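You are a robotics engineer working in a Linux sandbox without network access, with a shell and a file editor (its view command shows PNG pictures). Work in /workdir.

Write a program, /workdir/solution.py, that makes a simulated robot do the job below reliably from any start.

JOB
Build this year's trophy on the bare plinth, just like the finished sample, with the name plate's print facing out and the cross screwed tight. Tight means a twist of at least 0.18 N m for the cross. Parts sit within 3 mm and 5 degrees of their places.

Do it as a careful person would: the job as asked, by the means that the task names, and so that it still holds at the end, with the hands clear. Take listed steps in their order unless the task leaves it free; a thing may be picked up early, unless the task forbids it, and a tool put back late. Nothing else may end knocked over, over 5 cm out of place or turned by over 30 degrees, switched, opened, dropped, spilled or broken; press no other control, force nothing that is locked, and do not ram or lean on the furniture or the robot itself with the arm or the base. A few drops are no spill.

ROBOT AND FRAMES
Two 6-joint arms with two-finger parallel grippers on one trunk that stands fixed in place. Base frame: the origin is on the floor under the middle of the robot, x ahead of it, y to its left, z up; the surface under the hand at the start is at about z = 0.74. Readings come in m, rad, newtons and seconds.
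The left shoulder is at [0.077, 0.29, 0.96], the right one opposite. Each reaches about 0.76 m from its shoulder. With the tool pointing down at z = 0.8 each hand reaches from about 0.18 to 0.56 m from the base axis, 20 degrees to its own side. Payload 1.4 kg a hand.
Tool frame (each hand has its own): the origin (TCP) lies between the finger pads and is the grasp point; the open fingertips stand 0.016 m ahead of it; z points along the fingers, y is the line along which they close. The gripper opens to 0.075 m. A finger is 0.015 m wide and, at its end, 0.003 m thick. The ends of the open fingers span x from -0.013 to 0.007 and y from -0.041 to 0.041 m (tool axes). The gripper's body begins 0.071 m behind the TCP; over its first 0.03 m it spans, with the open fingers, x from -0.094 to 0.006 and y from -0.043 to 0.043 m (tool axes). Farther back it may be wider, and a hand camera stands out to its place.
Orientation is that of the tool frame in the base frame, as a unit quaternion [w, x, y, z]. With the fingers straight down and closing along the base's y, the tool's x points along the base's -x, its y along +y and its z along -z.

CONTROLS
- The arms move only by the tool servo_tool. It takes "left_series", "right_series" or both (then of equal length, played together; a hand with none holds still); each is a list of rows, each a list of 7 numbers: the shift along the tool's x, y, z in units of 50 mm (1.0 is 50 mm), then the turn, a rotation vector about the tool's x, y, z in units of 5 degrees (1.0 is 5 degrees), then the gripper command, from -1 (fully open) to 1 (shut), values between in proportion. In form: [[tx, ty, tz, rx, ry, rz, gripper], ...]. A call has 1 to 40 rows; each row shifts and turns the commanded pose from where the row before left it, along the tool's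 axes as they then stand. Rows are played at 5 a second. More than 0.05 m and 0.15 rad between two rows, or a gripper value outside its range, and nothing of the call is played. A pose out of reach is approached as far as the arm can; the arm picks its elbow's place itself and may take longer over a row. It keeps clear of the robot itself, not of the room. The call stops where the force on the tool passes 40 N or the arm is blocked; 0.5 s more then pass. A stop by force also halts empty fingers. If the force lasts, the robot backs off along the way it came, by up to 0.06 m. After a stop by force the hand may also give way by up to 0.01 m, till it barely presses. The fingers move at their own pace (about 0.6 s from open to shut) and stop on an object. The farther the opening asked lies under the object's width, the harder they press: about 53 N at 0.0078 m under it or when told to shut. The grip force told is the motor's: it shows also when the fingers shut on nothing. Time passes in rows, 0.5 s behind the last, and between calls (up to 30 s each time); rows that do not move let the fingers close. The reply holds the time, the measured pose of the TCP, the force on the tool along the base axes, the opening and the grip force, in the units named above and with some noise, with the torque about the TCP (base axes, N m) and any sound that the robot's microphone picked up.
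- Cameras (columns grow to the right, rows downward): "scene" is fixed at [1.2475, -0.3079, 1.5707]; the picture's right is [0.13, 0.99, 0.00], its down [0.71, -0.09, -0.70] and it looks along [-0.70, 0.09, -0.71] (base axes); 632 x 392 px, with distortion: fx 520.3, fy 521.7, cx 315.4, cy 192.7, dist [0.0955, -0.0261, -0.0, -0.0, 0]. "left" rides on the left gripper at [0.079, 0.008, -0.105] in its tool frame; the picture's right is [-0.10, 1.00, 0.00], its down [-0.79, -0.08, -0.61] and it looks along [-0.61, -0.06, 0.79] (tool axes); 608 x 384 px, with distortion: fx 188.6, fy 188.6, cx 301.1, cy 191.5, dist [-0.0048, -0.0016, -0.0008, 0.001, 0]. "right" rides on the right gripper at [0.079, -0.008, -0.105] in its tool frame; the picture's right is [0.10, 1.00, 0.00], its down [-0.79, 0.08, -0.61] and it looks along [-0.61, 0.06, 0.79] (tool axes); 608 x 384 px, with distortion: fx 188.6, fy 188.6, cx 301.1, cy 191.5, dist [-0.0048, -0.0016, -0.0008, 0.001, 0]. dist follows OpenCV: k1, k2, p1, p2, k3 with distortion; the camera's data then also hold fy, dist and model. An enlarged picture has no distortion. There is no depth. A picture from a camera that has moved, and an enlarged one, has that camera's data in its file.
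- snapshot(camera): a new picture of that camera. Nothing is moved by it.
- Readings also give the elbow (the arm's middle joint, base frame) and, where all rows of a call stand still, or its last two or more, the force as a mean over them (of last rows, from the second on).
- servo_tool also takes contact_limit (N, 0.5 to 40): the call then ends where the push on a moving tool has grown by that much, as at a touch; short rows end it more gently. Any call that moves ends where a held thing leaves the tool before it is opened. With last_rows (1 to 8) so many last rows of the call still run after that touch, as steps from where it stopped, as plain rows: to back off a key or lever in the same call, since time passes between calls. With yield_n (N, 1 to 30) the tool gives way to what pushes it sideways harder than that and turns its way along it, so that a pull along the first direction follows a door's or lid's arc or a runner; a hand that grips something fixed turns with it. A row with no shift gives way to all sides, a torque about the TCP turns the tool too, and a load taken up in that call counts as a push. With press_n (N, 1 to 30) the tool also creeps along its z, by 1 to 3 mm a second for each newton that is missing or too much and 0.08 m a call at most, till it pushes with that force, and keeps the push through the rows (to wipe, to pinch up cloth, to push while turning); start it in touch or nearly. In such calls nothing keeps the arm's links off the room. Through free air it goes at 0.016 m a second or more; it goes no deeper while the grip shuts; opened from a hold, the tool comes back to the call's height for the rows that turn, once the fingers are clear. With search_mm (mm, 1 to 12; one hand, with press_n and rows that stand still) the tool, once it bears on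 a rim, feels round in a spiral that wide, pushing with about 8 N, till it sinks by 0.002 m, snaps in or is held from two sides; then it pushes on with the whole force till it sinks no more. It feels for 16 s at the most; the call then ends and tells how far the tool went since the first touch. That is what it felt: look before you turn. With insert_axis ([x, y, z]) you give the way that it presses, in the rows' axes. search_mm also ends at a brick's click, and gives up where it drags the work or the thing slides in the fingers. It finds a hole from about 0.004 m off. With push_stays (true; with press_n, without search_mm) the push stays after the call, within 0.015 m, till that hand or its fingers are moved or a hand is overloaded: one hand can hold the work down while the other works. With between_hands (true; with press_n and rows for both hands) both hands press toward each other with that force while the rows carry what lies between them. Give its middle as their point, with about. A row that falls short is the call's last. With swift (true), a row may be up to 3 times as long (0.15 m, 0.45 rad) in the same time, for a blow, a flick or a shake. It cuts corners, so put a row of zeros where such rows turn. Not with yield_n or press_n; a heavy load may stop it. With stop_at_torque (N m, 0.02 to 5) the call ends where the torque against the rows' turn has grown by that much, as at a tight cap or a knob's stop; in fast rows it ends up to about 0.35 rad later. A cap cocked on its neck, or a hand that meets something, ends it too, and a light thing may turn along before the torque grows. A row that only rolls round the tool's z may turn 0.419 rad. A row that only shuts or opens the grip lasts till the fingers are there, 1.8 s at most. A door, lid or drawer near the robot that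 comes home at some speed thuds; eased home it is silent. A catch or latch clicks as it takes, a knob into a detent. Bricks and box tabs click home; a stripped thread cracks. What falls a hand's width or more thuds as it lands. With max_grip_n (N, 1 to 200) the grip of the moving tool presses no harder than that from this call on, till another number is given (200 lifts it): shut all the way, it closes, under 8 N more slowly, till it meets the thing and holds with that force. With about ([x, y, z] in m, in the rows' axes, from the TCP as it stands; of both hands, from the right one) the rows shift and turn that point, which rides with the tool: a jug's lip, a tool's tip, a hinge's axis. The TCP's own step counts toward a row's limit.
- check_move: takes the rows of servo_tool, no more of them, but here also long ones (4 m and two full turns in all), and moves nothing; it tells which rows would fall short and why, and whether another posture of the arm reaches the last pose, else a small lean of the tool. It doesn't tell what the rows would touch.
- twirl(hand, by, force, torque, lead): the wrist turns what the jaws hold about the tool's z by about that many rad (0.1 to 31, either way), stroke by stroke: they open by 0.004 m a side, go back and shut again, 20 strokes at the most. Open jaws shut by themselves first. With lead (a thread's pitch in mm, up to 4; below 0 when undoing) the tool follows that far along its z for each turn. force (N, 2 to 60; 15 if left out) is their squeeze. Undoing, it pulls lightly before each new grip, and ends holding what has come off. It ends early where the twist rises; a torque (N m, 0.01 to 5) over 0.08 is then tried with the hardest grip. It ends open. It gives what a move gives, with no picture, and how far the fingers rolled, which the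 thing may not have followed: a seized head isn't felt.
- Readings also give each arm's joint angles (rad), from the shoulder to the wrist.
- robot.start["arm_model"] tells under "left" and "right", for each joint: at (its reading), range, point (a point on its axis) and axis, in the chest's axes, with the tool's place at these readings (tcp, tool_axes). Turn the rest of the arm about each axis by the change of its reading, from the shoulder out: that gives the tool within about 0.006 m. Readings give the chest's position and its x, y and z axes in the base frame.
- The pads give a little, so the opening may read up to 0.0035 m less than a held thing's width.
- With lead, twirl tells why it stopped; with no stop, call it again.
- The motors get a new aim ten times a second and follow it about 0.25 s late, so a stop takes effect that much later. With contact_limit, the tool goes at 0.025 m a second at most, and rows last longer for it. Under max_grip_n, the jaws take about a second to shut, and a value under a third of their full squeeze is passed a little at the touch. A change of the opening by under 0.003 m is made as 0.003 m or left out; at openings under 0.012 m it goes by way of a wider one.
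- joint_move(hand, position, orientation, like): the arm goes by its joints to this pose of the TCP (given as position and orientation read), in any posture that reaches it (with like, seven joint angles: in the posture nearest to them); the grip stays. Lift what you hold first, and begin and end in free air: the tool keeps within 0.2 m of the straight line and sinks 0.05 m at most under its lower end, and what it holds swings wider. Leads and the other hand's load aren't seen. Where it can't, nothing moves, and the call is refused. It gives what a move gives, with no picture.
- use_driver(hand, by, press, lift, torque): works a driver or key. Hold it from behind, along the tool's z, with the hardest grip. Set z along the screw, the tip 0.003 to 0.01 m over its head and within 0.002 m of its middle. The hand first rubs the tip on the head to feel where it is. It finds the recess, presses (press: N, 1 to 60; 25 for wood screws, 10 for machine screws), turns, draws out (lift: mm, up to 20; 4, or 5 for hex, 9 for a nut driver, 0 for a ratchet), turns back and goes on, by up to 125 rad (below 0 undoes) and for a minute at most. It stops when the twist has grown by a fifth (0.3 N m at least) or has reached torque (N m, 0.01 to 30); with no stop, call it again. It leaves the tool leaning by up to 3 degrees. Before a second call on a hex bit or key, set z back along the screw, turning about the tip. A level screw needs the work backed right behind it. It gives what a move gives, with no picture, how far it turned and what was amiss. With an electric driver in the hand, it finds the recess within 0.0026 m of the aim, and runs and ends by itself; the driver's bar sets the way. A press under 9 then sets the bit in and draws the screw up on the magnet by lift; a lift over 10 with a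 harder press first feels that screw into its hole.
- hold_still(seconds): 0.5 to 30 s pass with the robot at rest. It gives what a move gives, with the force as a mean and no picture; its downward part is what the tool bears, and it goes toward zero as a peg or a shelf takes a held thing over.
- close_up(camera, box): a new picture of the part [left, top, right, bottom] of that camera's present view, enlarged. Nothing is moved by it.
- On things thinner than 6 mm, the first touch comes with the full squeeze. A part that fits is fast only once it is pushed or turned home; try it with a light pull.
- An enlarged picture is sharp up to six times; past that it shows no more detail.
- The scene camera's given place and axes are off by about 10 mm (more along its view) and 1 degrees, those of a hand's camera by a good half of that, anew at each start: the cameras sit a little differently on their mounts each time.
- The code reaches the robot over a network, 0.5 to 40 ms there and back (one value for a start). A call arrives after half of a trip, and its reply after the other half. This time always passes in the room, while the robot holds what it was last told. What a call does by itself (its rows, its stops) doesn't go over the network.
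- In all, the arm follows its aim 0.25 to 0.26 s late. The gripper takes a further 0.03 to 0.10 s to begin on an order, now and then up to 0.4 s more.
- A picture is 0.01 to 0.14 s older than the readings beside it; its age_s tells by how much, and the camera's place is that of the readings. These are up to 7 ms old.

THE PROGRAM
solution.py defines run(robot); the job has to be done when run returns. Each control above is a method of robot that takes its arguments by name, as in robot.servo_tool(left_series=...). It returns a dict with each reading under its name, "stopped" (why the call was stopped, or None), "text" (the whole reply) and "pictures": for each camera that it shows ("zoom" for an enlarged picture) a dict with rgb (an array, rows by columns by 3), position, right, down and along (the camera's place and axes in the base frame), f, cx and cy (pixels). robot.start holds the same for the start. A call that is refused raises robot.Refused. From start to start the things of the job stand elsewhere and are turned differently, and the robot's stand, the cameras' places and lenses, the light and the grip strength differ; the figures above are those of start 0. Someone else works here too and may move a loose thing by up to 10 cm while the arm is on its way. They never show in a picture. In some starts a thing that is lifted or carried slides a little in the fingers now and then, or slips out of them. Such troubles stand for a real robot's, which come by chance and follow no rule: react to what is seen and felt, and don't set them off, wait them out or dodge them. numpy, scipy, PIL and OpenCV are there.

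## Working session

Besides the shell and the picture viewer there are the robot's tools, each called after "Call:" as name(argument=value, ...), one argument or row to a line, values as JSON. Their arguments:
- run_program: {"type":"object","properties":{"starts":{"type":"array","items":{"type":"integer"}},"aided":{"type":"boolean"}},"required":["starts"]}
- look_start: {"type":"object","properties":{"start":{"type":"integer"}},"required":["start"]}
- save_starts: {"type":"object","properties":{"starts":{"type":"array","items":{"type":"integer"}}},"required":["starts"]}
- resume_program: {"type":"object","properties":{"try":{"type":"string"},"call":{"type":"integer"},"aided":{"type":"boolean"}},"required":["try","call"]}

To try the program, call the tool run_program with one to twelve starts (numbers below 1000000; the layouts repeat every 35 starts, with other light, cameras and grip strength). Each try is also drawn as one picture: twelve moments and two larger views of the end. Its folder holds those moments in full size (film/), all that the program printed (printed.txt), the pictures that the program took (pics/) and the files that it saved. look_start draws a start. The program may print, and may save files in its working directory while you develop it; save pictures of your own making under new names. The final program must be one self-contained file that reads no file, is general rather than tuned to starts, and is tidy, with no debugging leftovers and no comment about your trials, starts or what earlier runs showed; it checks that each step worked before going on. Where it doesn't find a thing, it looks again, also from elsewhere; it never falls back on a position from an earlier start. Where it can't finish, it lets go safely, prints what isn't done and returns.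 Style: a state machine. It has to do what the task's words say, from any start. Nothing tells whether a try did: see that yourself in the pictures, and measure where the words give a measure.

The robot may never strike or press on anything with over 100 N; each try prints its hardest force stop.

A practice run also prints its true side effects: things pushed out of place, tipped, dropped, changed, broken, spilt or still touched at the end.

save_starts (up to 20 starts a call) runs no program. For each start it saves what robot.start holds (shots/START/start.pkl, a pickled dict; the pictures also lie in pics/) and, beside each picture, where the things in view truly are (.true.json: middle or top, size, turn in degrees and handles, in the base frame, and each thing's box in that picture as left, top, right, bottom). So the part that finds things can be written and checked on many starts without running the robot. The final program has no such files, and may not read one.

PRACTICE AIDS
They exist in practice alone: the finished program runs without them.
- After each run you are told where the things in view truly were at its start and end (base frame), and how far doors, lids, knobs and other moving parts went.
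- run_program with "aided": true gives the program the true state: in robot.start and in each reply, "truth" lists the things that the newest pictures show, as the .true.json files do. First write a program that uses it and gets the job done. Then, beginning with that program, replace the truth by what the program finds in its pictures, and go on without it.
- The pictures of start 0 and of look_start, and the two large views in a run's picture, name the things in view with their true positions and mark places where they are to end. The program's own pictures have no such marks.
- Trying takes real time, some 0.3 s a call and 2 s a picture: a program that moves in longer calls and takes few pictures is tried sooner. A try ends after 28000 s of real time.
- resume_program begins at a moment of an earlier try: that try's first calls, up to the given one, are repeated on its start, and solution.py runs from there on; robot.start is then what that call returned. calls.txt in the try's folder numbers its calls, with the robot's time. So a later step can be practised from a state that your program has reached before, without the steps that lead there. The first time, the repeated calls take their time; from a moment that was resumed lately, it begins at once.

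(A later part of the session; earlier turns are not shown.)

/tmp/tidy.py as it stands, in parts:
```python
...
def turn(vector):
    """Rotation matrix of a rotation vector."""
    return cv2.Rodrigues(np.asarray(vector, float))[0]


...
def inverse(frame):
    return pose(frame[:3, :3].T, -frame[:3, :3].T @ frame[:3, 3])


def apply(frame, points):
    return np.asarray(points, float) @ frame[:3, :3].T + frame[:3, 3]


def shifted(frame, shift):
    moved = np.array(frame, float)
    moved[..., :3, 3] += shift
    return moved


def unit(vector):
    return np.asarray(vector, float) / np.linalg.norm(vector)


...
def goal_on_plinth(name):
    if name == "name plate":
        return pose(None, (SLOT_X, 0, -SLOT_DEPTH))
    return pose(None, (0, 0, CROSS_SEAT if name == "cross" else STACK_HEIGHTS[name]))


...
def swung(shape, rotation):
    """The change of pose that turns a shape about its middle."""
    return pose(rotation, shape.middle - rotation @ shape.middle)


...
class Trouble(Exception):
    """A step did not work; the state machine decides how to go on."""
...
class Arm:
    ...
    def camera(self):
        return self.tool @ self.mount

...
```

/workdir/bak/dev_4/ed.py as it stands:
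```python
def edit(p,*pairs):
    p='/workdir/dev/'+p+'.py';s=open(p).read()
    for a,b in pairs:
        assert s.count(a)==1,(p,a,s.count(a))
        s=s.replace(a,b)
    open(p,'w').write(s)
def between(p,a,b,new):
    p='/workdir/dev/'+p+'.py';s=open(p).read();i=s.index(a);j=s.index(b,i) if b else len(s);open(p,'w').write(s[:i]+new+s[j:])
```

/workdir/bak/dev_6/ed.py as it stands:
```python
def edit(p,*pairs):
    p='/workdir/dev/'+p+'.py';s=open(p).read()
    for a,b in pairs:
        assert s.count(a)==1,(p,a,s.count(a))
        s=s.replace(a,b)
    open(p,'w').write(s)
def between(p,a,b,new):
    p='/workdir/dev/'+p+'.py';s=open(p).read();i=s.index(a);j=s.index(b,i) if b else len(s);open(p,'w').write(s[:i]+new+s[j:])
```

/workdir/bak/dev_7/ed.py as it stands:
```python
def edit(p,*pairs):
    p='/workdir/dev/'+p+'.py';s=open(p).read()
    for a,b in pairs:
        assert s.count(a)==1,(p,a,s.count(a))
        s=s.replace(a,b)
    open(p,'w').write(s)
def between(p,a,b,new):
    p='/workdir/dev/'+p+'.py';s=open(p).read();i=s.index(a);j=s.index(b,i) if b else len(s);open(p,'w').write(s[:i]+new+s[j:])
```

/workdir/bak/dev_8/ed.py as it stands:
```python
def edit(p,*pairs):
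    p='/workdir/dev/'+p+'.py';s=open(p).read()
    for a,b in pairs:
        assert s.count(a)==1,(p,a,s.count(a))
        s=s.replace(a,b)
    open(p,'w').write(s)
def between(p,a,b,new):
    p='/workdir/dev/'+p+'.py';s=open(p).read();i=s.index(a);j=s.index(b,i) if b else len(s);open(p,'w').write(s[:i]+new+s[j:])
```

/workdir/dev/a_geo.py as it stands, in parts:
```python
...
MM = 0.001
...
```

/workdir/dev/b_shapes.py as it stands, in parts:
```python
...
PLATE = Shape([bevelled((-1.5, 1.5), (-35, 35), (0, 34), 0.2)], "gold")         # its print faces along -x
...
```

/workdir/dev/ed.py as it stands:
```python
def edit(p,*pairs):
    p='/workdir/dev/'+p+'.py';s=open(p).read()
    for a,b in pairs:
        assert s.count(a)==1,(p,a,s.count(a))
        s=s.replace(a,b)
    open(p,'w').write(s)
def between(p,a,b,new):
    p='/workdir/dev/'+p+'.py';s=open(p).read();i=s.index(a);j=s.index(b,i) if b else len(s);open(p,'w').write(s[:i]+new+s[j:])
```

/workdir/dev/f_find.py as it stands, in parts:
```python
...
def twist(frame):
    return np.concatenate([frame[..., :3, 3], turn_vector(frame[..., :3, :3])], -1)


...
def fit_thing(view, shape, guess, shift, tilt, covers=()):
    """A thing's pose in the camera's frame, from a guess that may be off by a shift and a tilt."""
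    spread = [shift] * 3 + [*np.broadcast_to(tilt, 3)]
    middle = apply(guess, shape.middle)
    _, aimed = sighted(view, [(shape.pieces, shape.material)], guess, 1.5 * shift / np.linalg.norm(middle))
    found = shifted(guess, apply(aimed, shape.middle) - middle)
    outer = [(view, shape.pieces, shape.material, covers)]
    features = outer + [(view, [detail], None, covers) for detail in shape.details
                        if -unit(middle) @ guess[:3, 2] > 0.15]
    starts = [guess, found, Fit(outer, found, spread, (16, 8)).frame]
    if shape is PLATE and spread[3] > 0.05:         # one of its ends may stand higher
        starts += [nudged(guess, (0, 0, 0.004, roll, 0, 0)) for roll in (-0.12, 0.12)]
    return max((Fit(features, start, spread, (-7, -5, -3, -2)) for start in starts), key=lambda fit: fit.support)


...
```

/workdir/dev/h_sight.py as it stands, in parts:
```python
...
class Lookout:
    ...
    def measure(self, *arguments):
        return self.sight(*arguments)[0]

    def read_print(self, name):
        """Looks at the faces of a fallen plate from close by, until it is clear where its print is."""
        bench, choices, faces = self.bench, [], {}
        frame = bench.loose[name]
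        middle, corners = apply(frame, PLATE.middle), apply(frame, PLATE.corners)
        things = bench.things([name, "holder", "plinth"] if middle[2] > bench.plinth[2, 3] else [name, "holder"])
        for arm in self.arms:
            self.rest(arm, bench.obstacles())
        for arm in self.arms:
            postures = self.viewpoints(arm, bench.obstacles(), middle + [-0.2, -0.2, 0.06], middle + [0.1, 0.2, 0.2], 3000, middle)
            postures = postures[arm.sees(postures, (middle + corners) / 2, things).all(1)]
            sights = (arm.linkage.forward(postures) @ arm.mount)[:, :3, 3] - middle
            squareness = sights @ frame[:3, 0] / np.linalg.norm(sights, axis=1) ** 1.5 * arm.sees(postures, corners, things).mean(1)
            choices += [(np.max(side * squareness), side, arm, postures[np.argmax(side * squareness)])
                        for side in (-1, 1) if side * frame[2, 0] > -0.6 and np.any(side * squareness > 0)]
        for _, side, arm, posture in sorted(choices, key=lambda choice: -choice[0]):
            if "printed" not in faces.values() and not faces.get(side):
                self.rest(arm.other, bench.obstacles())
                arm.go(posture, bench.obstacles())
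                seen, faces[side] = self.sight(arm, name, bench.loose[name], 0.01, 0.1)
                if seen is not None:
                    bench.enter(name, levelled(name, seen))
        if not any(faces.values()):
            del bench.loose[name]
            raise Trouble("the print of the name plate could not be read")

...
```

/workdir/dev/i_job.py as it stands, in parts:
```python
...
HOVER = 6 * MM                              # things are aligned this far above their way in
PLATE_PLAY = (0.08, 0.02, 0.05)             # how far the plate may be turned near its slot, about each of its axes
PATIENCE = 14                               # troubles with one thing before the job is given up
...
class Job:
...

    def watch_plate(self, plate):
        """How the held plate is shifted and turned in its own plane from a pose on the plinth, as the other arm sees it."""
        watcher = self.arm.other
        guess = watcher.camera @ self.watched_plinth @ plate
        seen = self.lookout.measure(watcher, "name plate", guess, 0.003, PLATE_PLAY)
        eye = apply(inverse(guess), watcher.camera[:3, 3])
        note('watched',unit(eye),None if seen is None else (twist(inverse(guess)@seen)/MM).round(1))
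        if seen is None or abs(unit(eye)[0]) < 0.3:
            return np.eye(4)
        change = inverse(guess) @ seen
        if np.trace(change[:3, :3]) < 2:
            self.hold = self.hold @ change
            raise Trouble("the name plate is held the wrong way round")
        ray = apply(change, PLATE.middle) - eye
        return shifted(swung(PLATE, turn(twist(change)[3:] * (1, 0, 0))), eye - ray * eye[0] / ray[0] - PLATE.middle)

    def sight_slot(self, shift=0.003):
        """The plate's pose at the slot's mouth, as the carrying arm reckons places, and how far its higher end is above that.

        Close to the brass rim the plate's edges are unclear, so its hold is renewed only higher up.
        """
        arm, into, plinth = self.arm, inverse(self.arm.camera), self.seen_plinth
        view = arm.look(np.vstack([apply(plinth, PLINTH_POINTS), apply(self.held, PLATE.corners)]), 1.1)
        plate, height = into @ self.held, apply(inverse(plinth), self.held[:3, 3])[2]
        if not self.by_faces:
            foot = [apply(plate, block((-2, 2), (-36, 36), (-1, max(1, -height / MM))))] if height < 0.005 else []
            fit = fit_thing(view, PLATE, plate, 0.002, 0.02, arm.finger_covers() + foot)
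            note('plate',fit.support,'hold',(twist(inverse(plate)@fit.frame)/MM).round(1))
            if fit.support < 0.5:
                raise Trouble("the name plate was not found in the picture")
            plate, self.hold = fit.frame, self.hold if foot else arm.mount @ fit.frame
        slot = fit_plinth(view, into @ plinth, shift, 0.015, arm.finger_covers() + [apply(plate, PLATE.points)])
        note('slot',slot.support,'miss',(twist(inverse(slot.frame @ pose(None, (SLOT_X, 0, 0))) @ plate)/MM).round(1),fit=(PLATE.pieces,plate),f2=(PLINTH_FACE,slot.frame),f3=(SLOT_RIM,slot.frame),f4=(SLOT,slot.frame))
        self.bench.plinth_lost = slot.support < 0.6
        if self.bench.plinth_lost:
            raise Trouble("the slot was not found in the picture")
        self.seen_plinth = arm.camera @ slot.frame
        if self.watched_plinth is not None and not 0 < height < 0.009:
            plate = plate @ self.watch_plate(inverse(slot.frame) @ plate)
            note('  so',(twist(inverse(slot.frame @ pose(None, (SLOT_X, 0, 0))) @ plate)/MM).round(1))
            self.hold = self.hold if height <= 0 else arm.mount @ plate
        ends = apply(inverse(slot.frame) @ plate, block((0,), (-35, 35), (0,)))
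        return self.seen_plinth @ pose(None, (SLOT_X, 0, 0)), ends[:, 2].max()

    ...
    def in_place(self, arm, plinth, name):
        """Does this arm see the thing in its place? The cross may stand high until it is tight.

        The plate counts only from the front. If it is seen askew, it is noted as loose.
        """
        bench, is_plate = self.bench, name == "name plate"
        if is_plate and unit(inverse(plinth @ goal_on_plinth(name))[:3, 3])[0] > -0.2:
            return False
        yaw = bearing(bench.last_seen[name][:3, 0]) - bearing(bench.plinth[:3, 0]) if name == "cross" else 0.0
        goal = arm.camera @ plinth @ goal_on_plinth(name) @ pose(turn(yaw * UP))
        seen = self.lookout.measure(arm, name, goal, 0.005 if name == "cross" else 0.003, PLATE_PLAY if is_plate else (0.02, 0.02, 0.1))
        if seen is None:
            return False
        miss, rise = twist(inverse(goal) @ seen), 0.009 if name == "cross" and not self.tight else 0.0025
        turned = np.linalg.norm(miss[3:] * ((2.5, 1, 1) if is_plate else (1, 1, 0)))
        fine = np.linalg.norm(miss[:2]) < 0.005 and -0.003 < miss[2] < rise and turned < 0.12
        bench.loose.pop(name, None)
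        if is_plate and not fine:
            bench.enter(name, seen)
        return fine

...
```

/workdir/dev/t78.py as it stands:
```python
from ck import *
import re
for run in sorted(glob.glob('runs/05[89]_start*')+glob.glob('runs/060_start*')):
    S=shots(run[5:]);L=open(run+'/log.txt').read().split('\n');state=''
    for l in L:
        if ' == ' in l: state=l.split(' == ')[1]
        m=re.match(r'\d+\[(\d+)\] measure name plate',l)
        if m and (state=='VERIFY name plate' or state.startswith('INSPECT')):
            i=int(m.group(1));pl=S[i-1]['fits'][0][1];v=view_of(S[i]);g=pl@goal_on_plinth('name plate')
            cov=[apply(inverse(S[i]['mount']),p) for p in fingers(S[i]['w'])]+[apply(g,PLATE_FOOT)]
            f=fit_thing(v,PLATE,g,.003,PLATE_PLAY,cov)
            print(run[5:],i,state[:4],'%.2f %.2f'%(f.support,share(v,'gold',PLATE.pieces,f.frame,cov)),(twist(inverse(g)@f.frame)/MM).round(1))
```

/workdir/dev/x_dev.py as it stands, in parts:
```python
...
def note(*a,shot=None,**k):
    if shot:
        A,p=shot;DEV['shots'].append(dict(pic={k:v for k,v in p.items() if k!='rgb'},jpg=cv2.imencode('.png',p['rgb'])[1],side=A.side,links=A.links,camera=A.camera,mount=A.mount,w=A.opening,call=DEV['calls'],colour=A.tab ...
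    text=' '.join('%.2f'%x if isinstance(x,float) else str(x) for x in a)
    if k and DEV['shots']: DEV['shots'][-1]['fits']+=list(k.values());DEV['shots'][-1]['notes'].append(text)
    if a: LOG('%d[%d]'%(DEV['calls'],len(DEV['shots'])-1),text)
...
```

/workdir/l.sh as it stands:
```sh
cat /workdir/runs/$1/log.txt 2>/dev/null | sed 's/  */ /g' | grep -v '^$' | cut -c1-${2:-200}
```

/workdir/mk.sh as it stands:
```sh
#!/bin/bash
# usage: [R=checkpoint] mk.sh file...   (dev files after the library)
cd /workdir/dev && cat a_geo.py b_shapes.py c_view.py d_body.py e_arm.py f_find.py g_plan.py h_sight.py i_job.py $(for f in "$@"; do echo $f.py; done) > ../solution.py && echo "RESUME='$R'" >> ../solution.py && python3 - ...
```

View /workdir/v/a.png

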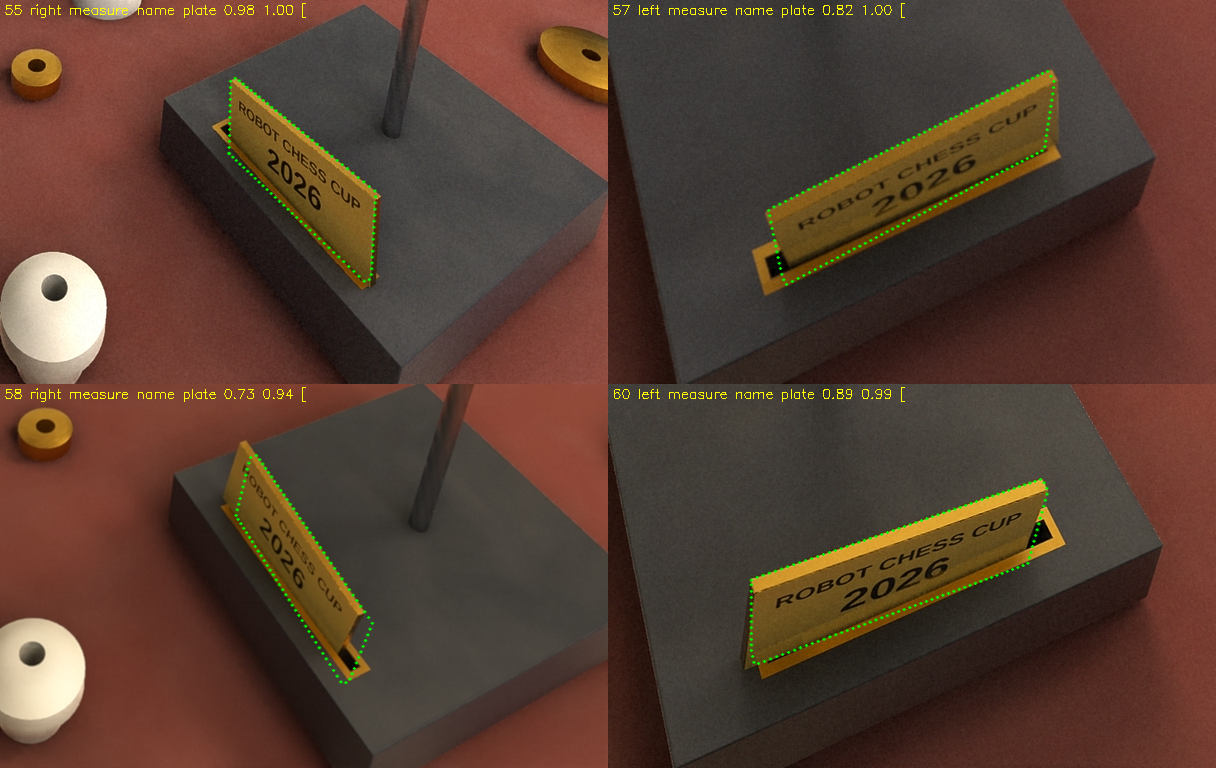

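```bash
cd /workdir && cat > dev/t75.py <<'EOF'
from ed import *
edit('f_find',
('''(0, 0, 0.004, roll, 0, 0)) for roll in (-0.12, 0.12)]''','''(0, 0.035 * roll, 0.004, roll, 0, 0)) for roll in (-0.12, 0.12)]'''))
edit('i_job',('PLATE_PLAY = (0.08, 0.02, 0.05) ','PLATE_PLAY = (0.08, 0.02, 0.01) '))
EOF
cd dev && python3 t75.py; cd .. && OMP_NUM_THREADS=1 python3 dev/t78.py | awk '$4>0.3'
```

```text
058_start105 64 VERI 1.00 0.97 [-0.1  0.4 -0.1 -0.2 -3.4 -2.6]
058_start106 61 VERI 1.00 0.99 [ -1.7  -1.4   2.4 -12.9  -1.4  -6.3]
058_start108 102 VERI 0.97 1.00 [   3.2   -3.2    1.4 -132.    -2.2    0.6]
058_start109 72 VERI 1.00 0.98 [-0.3  0.5 -0.   0.4 -1.   0.3]
058_start112 104 VERI 1.00 0.99 [-0.2  0.5 -0.1  0.8 -1.5 -0.9]
058_start118 59 VERI 1.00 0.95 [-0.1  0.1 -0.2 -0.7 -1.5 -1.9]
058_start119 108 VERI 1.00 0.99 [ 0.4  1.2 -0.6  7.8 -2.2 -5.7]
058_start121 60 VERI 0.98 0.96 [ 0.1  0.7 -0.2 -1.9  0.8  0.7]
058_start122 111 VERI 0.96 1.00 [  3.7   2.2  -1.5 139.3   4.5   2.8]
058_start124 69 VERI 0.99 0.99 [ 0.3 -0.6  0.2 -0.8  0.9  0.2]
058_start125 80 VERI 1.00 0.98 [ 0.1 -0.1 -0.2 -0.2 -4.4  0.1]
059_start246 65 VERI 0.99 0.99 [ -1.3  -0.5   1.2 -11.9   4.   -4.4]
059_start259 70 VERI 0.99 0.99 [ 0.5  0.2 -0.3  0.3 -1.2 -1.3]
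059_start260 53 VERI 0.99 0.99 [ 0.5  0.7 -0.1  1.6 -4.5  1.3]
059_start262 59 VERI 0.99 0.99 [ -1.3  -1.    2.3 -12.9   0.4 -10. ]
059_start281 61 VERI 1.00 0.99 [ 0.3  0.2  0.  -0.1 -1.1 -1.5]
059_start294 62 VERI 0.99 0.99 [ 0.6  0.1 -0.5  1.2 -0.6 -2. ]
059_start295 53 VERI 1.00 0.98 [ 0.2  0.7  0.   1.1 -3.9 -1.6]
059_start297 61 VERI 0.99 0.99 [ 0.1 -0.   0.1 -0.2 -3.4 -1.6]
060_start246 72 VERI 0.99 0.99 [ 0.2  0.9 -0.4  4.  -4.1 -1.6]
060_start259 55 VERI 1.00 0.98 [   0.6   -4.1    4.1 -128.3   -3.5   -2.2]
060_start259 57 VERI 1.00 0.99 [  -0.1   -4.5    4.4 -129.6    6.    -6.1]
060_start262 58 VERI 1.00 0.99 [   1.2   -2.2    2.8 -120.3   -6.9   12.5]
060_start262 60 VERI 0.97 0.99 [   0.9   -4.5    3.7 -140.6   -0.7    2.4]
060_start262 79 VERI 0.99 0.99 [-0.9  0.   2.1  1.9  0.3 -5.3]
060_start281 71 VERI 1.00 0.99 [-1.4 -1.   1.9 -8.9 -0.2 -9.8]
060_start294 58 VERI 0.71 0.91 [  1.3   0.9   1.3 133.2   0.1  -3.7]
060_start294 60 VERI 0.93 0.99 [  1.7   5.1  -0.6 134.2  -0.8  -1.6]
060_start294 110 VERI 0.99 0.99 [ -1.7  -2.    2.  -13.8   1.9  -5.4]
060_start297 62 VERI 0.42 0.37 [-4.4  0.9 -1.7 -3.6 -5.4 -1.6]
060_start297 117 VERI 0.99 0.99 [ 0.3  0.1 -0.3  7.9 -1.6 -2.5]
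```

```bash
cd /workdir && cat > dev/t75.py <<'EOF'
from ed import *
edit('h_sight',
('''    def read_print(self, name):''','''    def measure_plate(self, arm, guess):
        """The pose of a plate that is in or over its slot, and so in the plane of a guess; None unless its face is seen."""
        eye, normal = arm.camera[:3, 3], guess[:3, 0]
        if abs(unit(eye - guess[:3, 3]) @ normal) < 0.2:
            return None
        seen = self.measure(arm, "name plate", guess, 0.003, (0.08, 0.02, 0.01))
        if seen is None:
            return None
        ray = apply(seen, PLATE.middle) - eye
        return shifted(seen, ray * ((guess[:3, 3] - eye) @ normal / (ray @ normal) - 1))

    def read_print(self, name):'''))
between('i_job','    def watch_plate(','    def sight_slot(','''    def watch_plate(self, plate):
        """How the held plate is shifted and turned in its own plane from a pose on the plinth, as the other arm sees it."""
        watcher = self.arm.other
        guess = watcher.camera @ self.watched_plinth @ plate
        seen = self.lookout.measure_plate(watcher, guess)
        change = np.eye(4) if seen is None else inverse(guess) @ seen
        note('watched',unit(apply(inverse(guess),watcher.camera[:3,3])),None if seen is None else (twist(change)/MM).round(1))
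        if np.trace(change[:3, :3]) < 2:
            self.hold = self.hold @ change
            raise Trouble("the name plate is held the wrong way round")
        return shifted(swung(PLATE, turn(twist(change)[3:] * (1, 0, 0))), apply(change, PLATE.middle) - PLATE.middle)

''')
edit('i_job',
('''PLATE_PLAY = (0.08, 0.02, 0.01)             # how far the plate may be turned near its slot, about each of its axes
''',''),
('''        if is_plate and unit(inverse(plinth @ goal_on_plinth(name))[:3, 3])[0] > -0.2:
''','''        if is_plate and inverse(plinth @ goal_on_plinth(name))[0, 3] > 0:
'''),
('''        seen = self.lookout.measure(arm, name, goal, 0.005 if name == "cross" else 0.003, PLATE_PLAY if is_plate else (0.02, 0.02, 0.1))
''','''        seen = (self.lookout.measure_plate(arm, goal) if is_plate
                else self.lookout.measure(arm, name, goal, 0.005 if name == "cross" else 0.003, (0.02, 0.02, 0.1)))
'''),
('''        miss, rise = twist(inverse(goal) @ seen), 0.009 if name == "cross" and not self.tight else 0.0025
''','''        miss, rise = twist(inverse(goal) @ seen), 0.009 if name == "cross" and not self.tight else 0.003
        note('in place',name,(miss/MM).round(1))
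'''))
EOF
cd dev && python3 t75.py; cd .. && sed -i 's/f=fit_thing(v,PLATE,g,.003,PLATE_PLAY,cov)/f=fit_thing(v,PLATE,g,.003,(.08,.02,.01),cov);ray=apply(f.frame,PLATE.middle);f.frame=shifted(f.frame,ray*(g[:3,3]@g[:3,0]\/(ray@g[:3,0])-1))/' dev/t78.py && OMP_NUM_THREADS=1 python3 dev/t78.py | awk '$4>0.3'
```

```text
058_start105 64 VERI 1.00 0.97 [ 0.1  0.4 -0.3 -0.2 -3.4 -2.6]
058_start106 61 VERI 1.00 0.99 [  0.   -0.1   0.  -12.9  -1.4  -6.3]
058_start108 102 VERI 0.97 0.98 [   0.    -4.6    5.3 -132.    -2.2    0.6]
058_start109 72 VERI 1.00 0.98 [ 0.   0.5 -0.3  0.4 -1.   0.3]
058_start112 104 VERI 1.00 0.99 [ 0.   0.5 -0.2  0.8 -1.5 -0.9]
058_start118 59 VERI 1.00 0.95 [ 0.   0.1 -0.3 -0.7 -1.5 -1.9]
058_start119 108 VERI 1.00 0.99 [ 0.   0.9  0.1  7.8 -2.2 -5.7]
058_start121 60 VERI 0.98 0.96 [-0.   0.7 -0.1 -1.9  0.8  0.7]
058_start122 111 VERI 0.96 0.98 [ -0.1   4.6   5.1 139.3   4.5   2.8]
058_start124 69 VERI 0.99 0.99 [-0.  -0.4  0.8 -0.8  0.9  0.2]
058_start125 80 VERI 1.00 0.98 [ 0.1 -0.1 -0.2 -0.2 -4.4  0.1]
059_start246 65 VERI 0.99 0.99 [ -0.1   0.2  -0.5 -11.9   4.   -4.4]
059_start259 70 VERI 0.99 0.98 [ 0.  -0.1  0.2  0.3 -1.2 -1.3]
059_start260 53 VERI 0.99 0.99 [ 0.1  0.7  0.2  1.6 -4.5  1.3]
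059_start262 59 VERI 0.99 1.00 [ -0.    0.2  -0.2 -12.9   0.4 -10. ]
059_start281 61 VERI 1.00 0.99 [ 0.  -0.   0.5 -0.1 -1.1 -1.5]
059_start294 62 VERI 0.99 0.99 [ 0.  -0.2  0.2  1.2 -0.6 -2. ]
059_start295 53 VERI 1.00 0.98 [ 0.1  0.7  0.2  1.1 -3.9 -1.6]
059_start297 61 VERI 0.99 0.99 [ 0.1 -0.1  0.2 -0.2 -3.4 -1.6]
060_start246 72 VERI 0.99 0.99 [ 0.1  0.8 -0.3  4.  -4.1 -1.6]
060_start259 55 VERI 1.00 0.97 [   0.1   -4.5    4.8 -128.3   -3.5   -2.2]
060_start259 57 VERI 1.00 0.99 [  -0.1   -4.6    4.4 -129.6    6.    -6.1]
060_start262 58 VERI 1.00 0.98 [   0.1   -3.2    4.9 -120.3   -6.9   12.5]
060_start262 60 VERI 0.97 0.98 [   0.    -3.6    6.2 -140.6   -0.7    2.4]
060_start262 79 VERI 0.99 0.99 [-0.  -0.6  0.7  1.9  0.3 -5.3]
060_start281 71 VERI 1.00 0.99 [ 0.   0.3 -0.3 -8.9 -0.2 -9.8]
060_start294 58 VERI 0.71 0.91 [  0.   -0.3   3.4 133.2   0.1  -3.7]
060_start294 60 VERI 0.93 0.99 [  0.    5.9   3.7 134.2  -0.8  -1.6]
060_start294 110 VERI 0.99 1.00 [ -0.   -0.7  -0.8 -13.8   1.9  -5.4]
060_start297 62 VERI 0.42 0.36 [  0.1  -4.1 -16.   -3.6  -5.4  -1.6]
060_start297 117 VERI 0.99 0.99 [ 0.  -0.1  0.2  7.9 -1.6 -2.5]
```

```bash
cd /workdir && ./mk.sh x_truth x_dev e32 && python3 build.py /tmp/tidy.py
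```

```text
unused: []
undefined: set()
long: [] lines 2615
suspect: []
```

Call:
run_program(
  starts=[259,262,294,297,316,329],
)

```text
start 259: the program ran to its end; ended at 304 s after 251 calls; force stops 0; side effects: none; picture: runs/061_start259/film.png
truly, at the start (base frame, m): round foot middle [0.539, -0.298, 0.747], turned -144.0 degrees; large ring middle [0.533, -0.069, 0.745], turned -11.0 degrees; cone middle [0.343, 0.098, 0.753], turned -165.0 degrees; medium ring middle [0.302, -0.408, 0.745], turned 32.0 degrees; stem middle [0.215, -0.251, 0.757], turned -154.0 degrees; small ring middle [0.278, 0.061, 0.745], turned -13.0 degrees; collar middle [0.267, 0.133, 0.747], turned 165.0 degrees; neck middle [0.439, -0.191, 0.747], turned -67.0 degrees; crown middle [0.224, -0.047, 0.756], turned 29.0 degrees; name plate middle [0.348, -0.26, 0.76], turned -118.0 degrees; cross middle [0.441, -0.427, 0.748], turned 2.0 degrees; plate holder middle [0.348, -0.26, 0.746], turned -118.0 degrees; bare plinth middle [0.37, -0.06, 0.84], turned -90.0 degrees; sample sign middle [0.603, 0.23, 0.76], turned -90.0 degrees; finished trophy middle [0.671, 0.028, 0.857], turned -74.0 degrees
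truly, at the end (base frame, m): round foot middle [0.539, -0.298, 0.747], turned -144.0 degrees; large ring middle [0.533, -0.069, 0.745], turned -11.0 degrees; cone middle [0.343, 0.098, 0.753], turned -165.0 degrees; medium ring middle [0.302, -0.408, 0.745], turned 32.0 degrees; stem middle [0.215, -0.251, 0.757], turned -154.0 degrees; small ring middle [0.278, 0.061, 0.745], turned -13.0 degrees; collar middle [0.267, 0.133, 0.747], turned 165.0 degrees; neck middle [0.439, -0.191, 0.747], turned -67.0 degrees; crown middle [0.224, -0.047, 0.756], turned 29.0 degrees; name plate middle [0.318, -0.06, 0.778], turned -90.0 degrees; cross middle [0.441, -0.427, 0.748], turned 2.0 degrees; bare plinth middle [0.37, -0.06, 0.84], turned -90.0 degrees; plate holder middle [0.349, -0.261, 0.746], turned -118.0 degrees
Trouble in VERIFY: the name plate is not in its place
picks 2 misses 1 calls 251 ['name plate'] width 0.0024
real time 283

start 262: the program ran to its end; ended at 299 s after 234 calls; force stops 0; side effects: none; picture: runs/061_start262/film.png
truly, at the start (base frame, m): round foot middle [0.493, -0.231, 0.747], turned -114.0 degrees; large ring middle [0.347, 0.299, 0.745], turned -11.0 degrees; cone middle [0.562, 0.157, 0.753], turned 50.0 degrees; medium ring middle [0.384, -0.144, 0.745], turned -103.0 degrees; stem middle [0.212, -0.336, 0.757], turned -47.0 degrees; small ring middle [0.215, 0.004, 0.745], turned 41.0 degrees; collar middle [0.314, 0.127, 0.747], turned 117.0 degrees; neck middle [0.501, -0.002, 0.747], turned 57.0 degrees; crown middle [0.195, 0.127, 0.756], turned -143.0 degrees; name plate middle [0.35, -0.293, 0.76], turned -90.0 degrees; cross middle [0.294, -0.207, 0.748], turned -43.0 degrees; plate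 holder middle [0.35, -0.293, 0.746], turned -90.0 degrees; bare plinth middle [0.37, -0.01, 0.84], turned -90.0 degrees
truly, at the end (base frame, m): round foot middle [0.493, -0.231, 0.747], turned -114.0 degrees; large ring middle [0.347, 0.299, 0.745], turned -11.0 degrees; cone middle [0.562, 0.157, 0.753], turned 50.0 degrees; medium ring middle [0.384, -0.144, 0.745], turned -103.0 degrees; stem middle [0.212, -0.336, 0.757], turned -47.0 degrees; small ring middle [0.215, 0.004, 0.745], turned 41.0 degrees; collar middle [0.314, 0.127, 0.747], turned 117.0 degrees; neck middle [0.501, -0.002, 0.747], turned 57.0 degrees; crown middle [0.195, 0.127, 0.756], turned -143.0 degrees; name plate middle [0.318, -0.01, 0.778], turned -90.0 degrees; cross middle [0.294, -0.207, 0.748], turned -43.0 degrees; bare plinth middle [0.37, -0.01, 0.84], turned -90.0 degrees; plate holder middle [0.351, -0.293, 0.746], turned -90.0 degrees
Trouble in VERIFY: the name plate is not in its place
picks 2 misses 0 calls 234 ['name plate'] width 0.0024
real time 276

start 294: the program ran to its end; ended at 306 s after 242 calls; force stops 0; side effects: none; picture: runs/061_start294/film.png
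truly, at the start (base frame, m): round foot middle [0.539, -0.298, 0.747], turned -144.0 degrees; large ring middle [0.533, -0.069, 0.745], turned -11.0 degrees; cone middle [0.343, 0.098, 0.753], turned -165.0 degrees; medium ring middle [0.302, -0.408, 0.745], turned 32.0 degrees; stem middle [0.215, -0.251, 0.757], turned -154.0 degrees; small ring middle [0.278, 0.061, 0.745], turned -13.0 degrees; collar middle [0.267, 0.133, 0.747], turned 165.0 degrees; neck middle [0.439, -0.191, 0.747], turned -67.0 degrees; crown middle [0.224, -0.047, 0.756], turned 29.0 degrees; name plate middle [0.348, -0.26, 0.76], turned -118.0 degrees; cross middle [0.441, -0.427, 0.748], turned 2.0 degrees; plate holder middle [0.348, -0.26, 0.746], turned -118.0 degrees; bare plinth middle [0.37, -0.06, 0.84], turned -90.0 degrees; sample sign middle [0.603, 0.23, 0.76], turned -90.0 degrees; finished trophy middle [0.671, 0.028, 0.857], turned -74.0 degrees
truly, at the end (base frame, m): round foot middle [0.539, -0.298, 0.747], turned -144.0 degrees; large ring middle [0.533, -0.069, 0.745], turned -11.0 degrees; cone middle [0.343, 0.098, 0.753], turned -165.0 degrees; medium ring middle [0.302, -0.408, 0.745], turned 32.0 degrees; stem middle [0.215, -0.251, 0.757], turned -154.0 degrees; small ring middle [0.278, 0.061, 0.745], turned -13.0 degrees; collar middle [0.267, 0.133, 0.747], turned 165.0 degrees; neck middle [0.439, -0.191, 0.747], turned -67.0 degrees; crown middle [0.224, -0.047, 0.756], turned 29.0 degrees; name plate middle [0.318, -0.06, 0.778], turned -90.0 degrees; cross middle [0.441, -0.427, 0.748], turned 2.0 degrees; bare plinth middle [0.37, -0.06, 0.84], turned -90.0 degrees; plate holder middle [0.349, -0.26, 0.746], turned -118.0 degrees
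Trouble in VERIFY: the name plate is not in its place
picks 2 misses 0 calls 242 ['name plate'] width 0.0025
real time 279

start 297: the program ran to its end; ended at 300 s after 234 calls; force stops 0; side effects: none; picture: runs/061_start297/film.png
truly, at the start (base frame, m): round foot middle [0.493, -0.231, 0.747], turned -114.0 degrees; large ring middle [0.347, 0.299, 0.745], turned -11.0 degrees; cone middle [0.562, 0.157, 0.753], turned 50.0 degrees; medium ring middle [0.384, -0.144, 0.745], turned -103.0 degrees; stem middle [0.212, -0.336, 0.757], turned -47.0 degrees; small ring middle [0.215, 0.004, 0.745], turned 41.0 degrees; collar middle [0.314, 0.127, 0.747], turned 117.0 degrees; neck middle [0.501, -0.002, 0.747], turned 57.0 degrees; crown middle [0.195, 0.127, 0.756], turned -143.0 degrees; name plate middle [0.35, -0.293, 0.76], turned -90.0 degrees; cross middle [0.294, -0.207, 0.748], turned -43.0 degrees; bare plinth middle [0.37, -0.01, 0.84], turned -90.0 degrees; plate holder middle [0.35, -0.293, 0.746], turned -90.0 degrees; sample sign middle [0.603, 0.28, 0.76], turned -90.0 degrees
truly, at the end (base frame, m): round foot middle [0.493, -0.231, 0.747], turned -114.0 degrees; large ring middle [0.347, 0.299, 0.745], turned -11.0 degrees; cone middle [0.562, 0.157, 0.753], turned 50.0 degrees; medium ring middle [0.384, -0.144, 0.745], turned -103.0 degrees; stem middle [0.212, -0.336, 0.757], turned -47.0 degrees; small ring middle [0.215, 0.004, 0.745], turned 41.0 degrees; collar middle [0.314, 0.127, 0.747], turned 117.0 degrees; neck middle [0.501, -0.002, 0.747], turned 57.0 degrees; crown middle [0.195, 0.127, 0.756], turned -143.0 degrees; name plate middle [0.318, -0.011, 0.778], turned -90.0 degrees;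 cross middle [0.294, -0.207, 0.748], turned -43.0 degrees; bare plinth middle [0.37, -0.01, 0.84], turned -90.0 degrees; plate holder middle [0.351, -0.293, 0.746], turned -90.0 degrees
Trouble in VERIFY: the name plate is not in its place
picks 2 misses 0 calls 234 ['name plate'] width 0.0024
real time 278

start 316: the program ran to its end; ended at 298 s after 240 calls; force stops 0; side effects: none; picture: runs/061_start316/film.png
truly, at the start (base frame, m): round foot middle [0.336, -0.229, 0.747], turned 10.0 degrees; large ring middle [0.239, -0.11, 0.745], turned -56.0 degrees; cone middle [0.274, 0.227, 0.753], turned 137.0 degrees; medium ring middle [0.553, -0.033, 0.745], turned 83.0 degrees; stem middle [0.251, 0.115, 0.757], turned 72.0 degrees; small ring middle [0.399, 0.208, 0.745], turned -176.0 degrees; collar middle [0.532, 0.142, 0.747], turned 3.0 degrees; neck middle [0.449, -0.253, 0.747], turned -14.0 degrees; crown middle [0.468, 0.121, 0.756], turned 98.0 degrees; name plate middle [0.534, -0.293, 0.76], turned -98.0 degrees; cross middle [0.262, -0.228, 0.748], turned 128.0 degrees; bare plinth middle [0.37, -0.01, 0.84], turned -90.0 degrees; sample sign middle [0.603, 0.28, 0.76], turned -90.0 degrees; plate holder middle [0.534, -0.293, 0.746], turned -98.0 degrees; finished trophy middle [0.676, 0.052, 0.857], turned -122.0 degrees
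truly, at the end (base frame, m): round foot middle [0.336, -0.229, 0.747], turned 10.0 degrees; large ring middle [0.239, -0.11, 0.745], turned -56.0 degrees; cone middle [0.274, 0.227, 0.753], turned 137.0 degrees; medium ring middle [0.553, -0.033, 0.745], turned 83.0 degrees; stem middle [0.251, 0.115, 0.757], turned 72.0 degrees; small ring middle [0.399, 0.208, 0.745], turned -176.0 degrees; collar middle [0.532, 0.142, 0.747], turned 3.0 degrees; neck middle [0.449, -0.253, 0.747], turned -14.0 degrees; crown middle [0.468, 0.121, 0.756], turned 98.0 degrees; name plate middle [0.318, -0.01, 0.778], turned -90.0 degrees; cross middle [0.262, -0.228, 0.748], turned 128.0 degrees; bare plinth middle [0.37, -0.01, 0.84], turned -90.0 degrees
Trouble in VERIFY: the name plate is not in its place
picks 2 misses 1 calls 240 ['name plate'] width 0.0024
real time 269

start 329: the program ran to its end; ended at 476 s after 404 calls; force stops 0; side effects: none; picture: runs/061_start329/film.png
truly, at the start (base frame, m): round foot middle [0.539, -0.298, 0.747], turned -144.0 degrees; large ring middle [0.533, -0.069, 0.745], turned -11.0 degrees; cone middle [0.343, 0.098, 0.753], turned -165.0 degrees; medium ring middle [0.302, -0.408, 0.745], turned 32.0 degrees; stem middle [0.215, -0.251, 0.757], turned -154.0 degrees; small ring middle [0.278, 0.061, 0.745], turned -13.0 degrees; collar middle [0.267, 0.133, 0.747], turned 165.0 degrees; neck middle [0.439, -0.191, 0.747], turned -67.0 degrees; crown middle [0.224, -0.047, 0.756], turned 29.0 degrees; name plate middle [0.348, -0.26, 0.76], turned -118.0 degrees; cross middle [0.441, -0.427, 0.748], turned 2.0 degrees; bare plinth middle [0.37, -0.06, 0.84], turned -90.0 degrees; plate holder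 middle [0.348, -0.26, 0.746], turned -118.0 degrees; finished trophy middle [0.671, 0.028, 0.857], turned -74.0 degrees; sample sign middle [0.603, 0.23, 0.76], turned -90.0 degrees
truly, at the end (base frame, m): round foot middle [0.539, -0.298, 0.747], turned -144.0 degrees; large ring middle [0.533, -0.069, 0.745], turned -11.0 degrees; cone middle [0.343, 0.098, 0.753], turned -165.0 degrees; medium ring middle [0.302, -0.408, 0.745], turned 32.0 degrees; stem middle [0.215, -0.251, 0.757], turned -154.0 degrees; small ring middle [0.278, 0.061, 0.745], turned -13.0 degrees; collar middle [0.267, 0.133, 0.747], turned 165.0 degrees; neck middle [0.439, -0.191, 0.747], turned -67.0 degrees; crown middle [0.224, -0.047, 0.756], turned 29.0 degrees; name plate middle [0.318, -0.06, 0.778], turned -90.0 degrees; cross middle [0.441, -0.427, 0.748], turned 2.0 degrees; plate holder middle [0.349, -0.261, 0.746], turned -118.0 degrees; bare plinth middle [0.37, -0.06, 0.84], turned -90.0 degrees
Trouble in VERIFY: the name plate is not in its place
Trouble in VERIFY: the name plate is not in its place
picks 3 misses 3 calls 404 ['name plate'] width 0.0023
real time 425
```

```bash
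cd /workdir && sh l.sh 061_start329 130 | awk '/VERIFY/{n++} n>0{print}' | grep -E "==|pick |relay|TROUBLE|fallen|sweep|watch|in place| so |slot"| head -70
```

```text
156[58] == VERIFY name plate
159[59] watch 234 False 2.73 [ 0.25 0.06 -0.1 ] 113.30
163[61] in place name plate [ 0. -2.3 4.6 -127.2 -0.9 0.8]
165[61] watch 477 True 1.52 [ 0.16 -0.06 -0.11] 67.46
169[63] in place name plate [ -0. -3.1 4.2 -134.1 1.2 -1.2]
169[63] TROUBLE the name plate is not in its place
169[63] == RECOVER name plate
175[63] == CHOOSE name plate
175[63] == READ_PLATE name plate
182[64] == PICK name plate
182[64] pick name plate right -21.00 89.57 2.86 0.02 up [-0. -0.14 0.99] at [ 0.31 -0.06 0.76] pad [ 0. -0. 26.]
197[67] == ROUTE name plate
198[68] == INSERT_PLATE name plate
198[68] watch 2 False 8.05 [-0.09 -0.41 -0.06] 90.38
205[71] slot 0.99 miss [ 3.4 5.2 43.5 10.5 -0.4 -0.9]
206[72] watched [0.32 0.86 0.39] [-0. 0.7 -1.6 -2. 1.9 -0.4]
206[72] so [ 3.4 5.9 41.9 8.5 -0.4 -0.9]
209[73] slot 0.99 miss [ 1. 0.4 10.2 -0.1 -3.8 0.7]
210[74] watched [0.32 0.83 0.45] [-0. 0.1 0.1 -1.5 2.2 -0.7]
210[74] so [ 1. 0.6 10.3 -1.7 -3.8 0.7]
217[75] slot 0.99 miss [ 0.7 2.3 4.9 1.7 1.9 -0.7]
225[76] slot 0.99 miss [ 3. 3.1 7.1 3.6 -7.8 0.4]
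228[77] slot 0.99 miss [ 0.4 -0. -0.7 -13.9 6.1 0.7]
229[78] watched [0.31 0.82 0.48] [ 0.1 2.2 0.3 11.5 -2.9 -1.3]
229[78] so [ 0.4 2.2 -0.4 -2.4 6.1 0.7]
232[79] slot 1.00 miss [-0.2 0.1 -8.7 -5.6 2.4 0.2]
233[80] watched [0.31 0.82 0.49] [ -0.1 -0.9 4.1 -111.9 5.8 -2.5]
233[80] so [ -0.2 -0.7 -4.6 -117.5 2.4 0.3]
237[82] slot 0.99 miss [ -0. -1. 32.4 -16.9 4.5 5.6]
238[83] watched [0.33 0.84 0.43] [-0.1 2.9 -0.2 12. 3.9 -3. ]
238[83] so [-0.1 1.9 32.2 -4.9 4.5 5.6]
241[84] slot 0.99 miss [ 0.6 0.6 9.6 -5.2 3.8 -4.8]
242[85] watched [0.31 0.83 0.46] [-0.1 0.2 0.4 5. 7.8 -5.6]
242[85] so [ 0.6 0.7 10. -0.2 3.8 -4.8]
253[86] slot 0.97 miss [ 1.9 3.6 6.8 20.3 -5.9 -0.4]
256[87] slot 0.97 miss [-0. 1.1 1.3 4.7 5.6 0.6]
259[88] slot 0.99 miss [ 0. 0.5 0.8 -11. -10.5 5.3]
263[90] slot 0.99 miss [ 0.6 0.2 41.2 -5.7 -8.7 10. ]
264[91] watched [0.34 0.85 0.4 ] [-0. 2. -0.6 -7.8 2.1 -5.3]
264[91] so [ 0.5 2.1 40.6 -13.5 -8.7 10. ]
267[92] slot 0.96 miss [ 0.6 1.6 10.9 1.1 0.9 3.9]
268[93] watched [0.32 0.83 0.45] [-0. -0. 0.3 -3.9 2.4 -5.2]
268[93] so [ 0.6 1.6 11.2 -2.8 0.9 3.9]
279[94] slot 0.97 miss [ 3.3 3. 7.3 1.8 -13.3 -1.3]
282[95] slot 0.97 miss [ 1.1 0.4 1.5 -15.2 0.2 -1.4]
285[96] slot 0.97 miss [ 0.6 2.5 -2.1 -3.2 -1.4 7.3]
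286[97] watched [0.32 0.82 0.48] [ -0. -1. -1. -27.3 0. -5. ]
286[97] so [ 0.6 1.5 -3.1 -30.6 -1.5 7.3]
289[98] slot 0.97 miss [ 0.6 2.3 -2.2 -3.2 -2.5 4.2]
290[99] watched [0.32 0.82 0.47] [ -0. -1.1 -1. -30. 0.3 -4.6]
290[99] so [ 0.6 1.3 -3.3 -33.1 -2.5 4.1]
293[100] slot 0.98 miss [ 0.7 3.1 -3.8 1. -3.6 3.5]
294[101] watched [0.32 0.82 0.47] [ 0. -2. 6.6 -87. -1.3 -3.1]
294[101] so [ 0.7 1.1 2.8 -86. -3.7 3.3]
298[103] slot 0.98 miss [ 0.3 2.5 33.4 9. 2.2 5.8]
299[104] watched [0.33 0.85 0.41] [ -0.1 -3.4 2.7 -144.1 4. -3.8]
299[104] so [ 0.4 -0.8 36.1 -135.1 1.8 5.9]
302[105] slot 0.99 miss [-0.7 0.6 8.8 -1.5 5. 3. ]
303[106] watched [0.32 0.83 0.46] [-0.1 0.8 0.5 -2.8 6.4 -4.6]
303[106] so [-0.7 1.4 9.3 -4.3 5. 3. ]
309[107] slot 0.98 miss [ 2.4 1.9 6.2 -8.6 -4.8 1.2]
311[108] slot 0.98 miss [ 1.3 2.9 6.1 -4.1 1.6 0.4]
314[109] slot 0.99 miss [ -0.1 1.2 2.1 -13.8 9.4 0.5]
317[110] slot 0.98 miss [ 0.3 4.5 -2.8 6.3 3.5 0.1]
318[111] watched [0.32 0.82 0.47] [ -0. -2.4 -2.6 -35.8 1.3 -2.9]
318[111] so [ 0.3 2.1 -5.4 -29.4 3.5 0.1]
321[112] slot 0.98 miss [ 0.5 4.4 -2.9 5.7 2.1 0.5]
322[113] watched [0.32 0.82 0.47] [ -0. -2.5 -2.7 -39.7 0.9 -3.2]
322[113] so [ 0.5 1.9 -5.6 -34. 2.1 0.5]
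325[114] slot 0.98 miss [ 0.5 4.2 -2.8 5.5 -1.5 1.6]
```

```bash
cd /workdir && ./mk.sh x_truth x_dev e28
```

```text
(no output)
```

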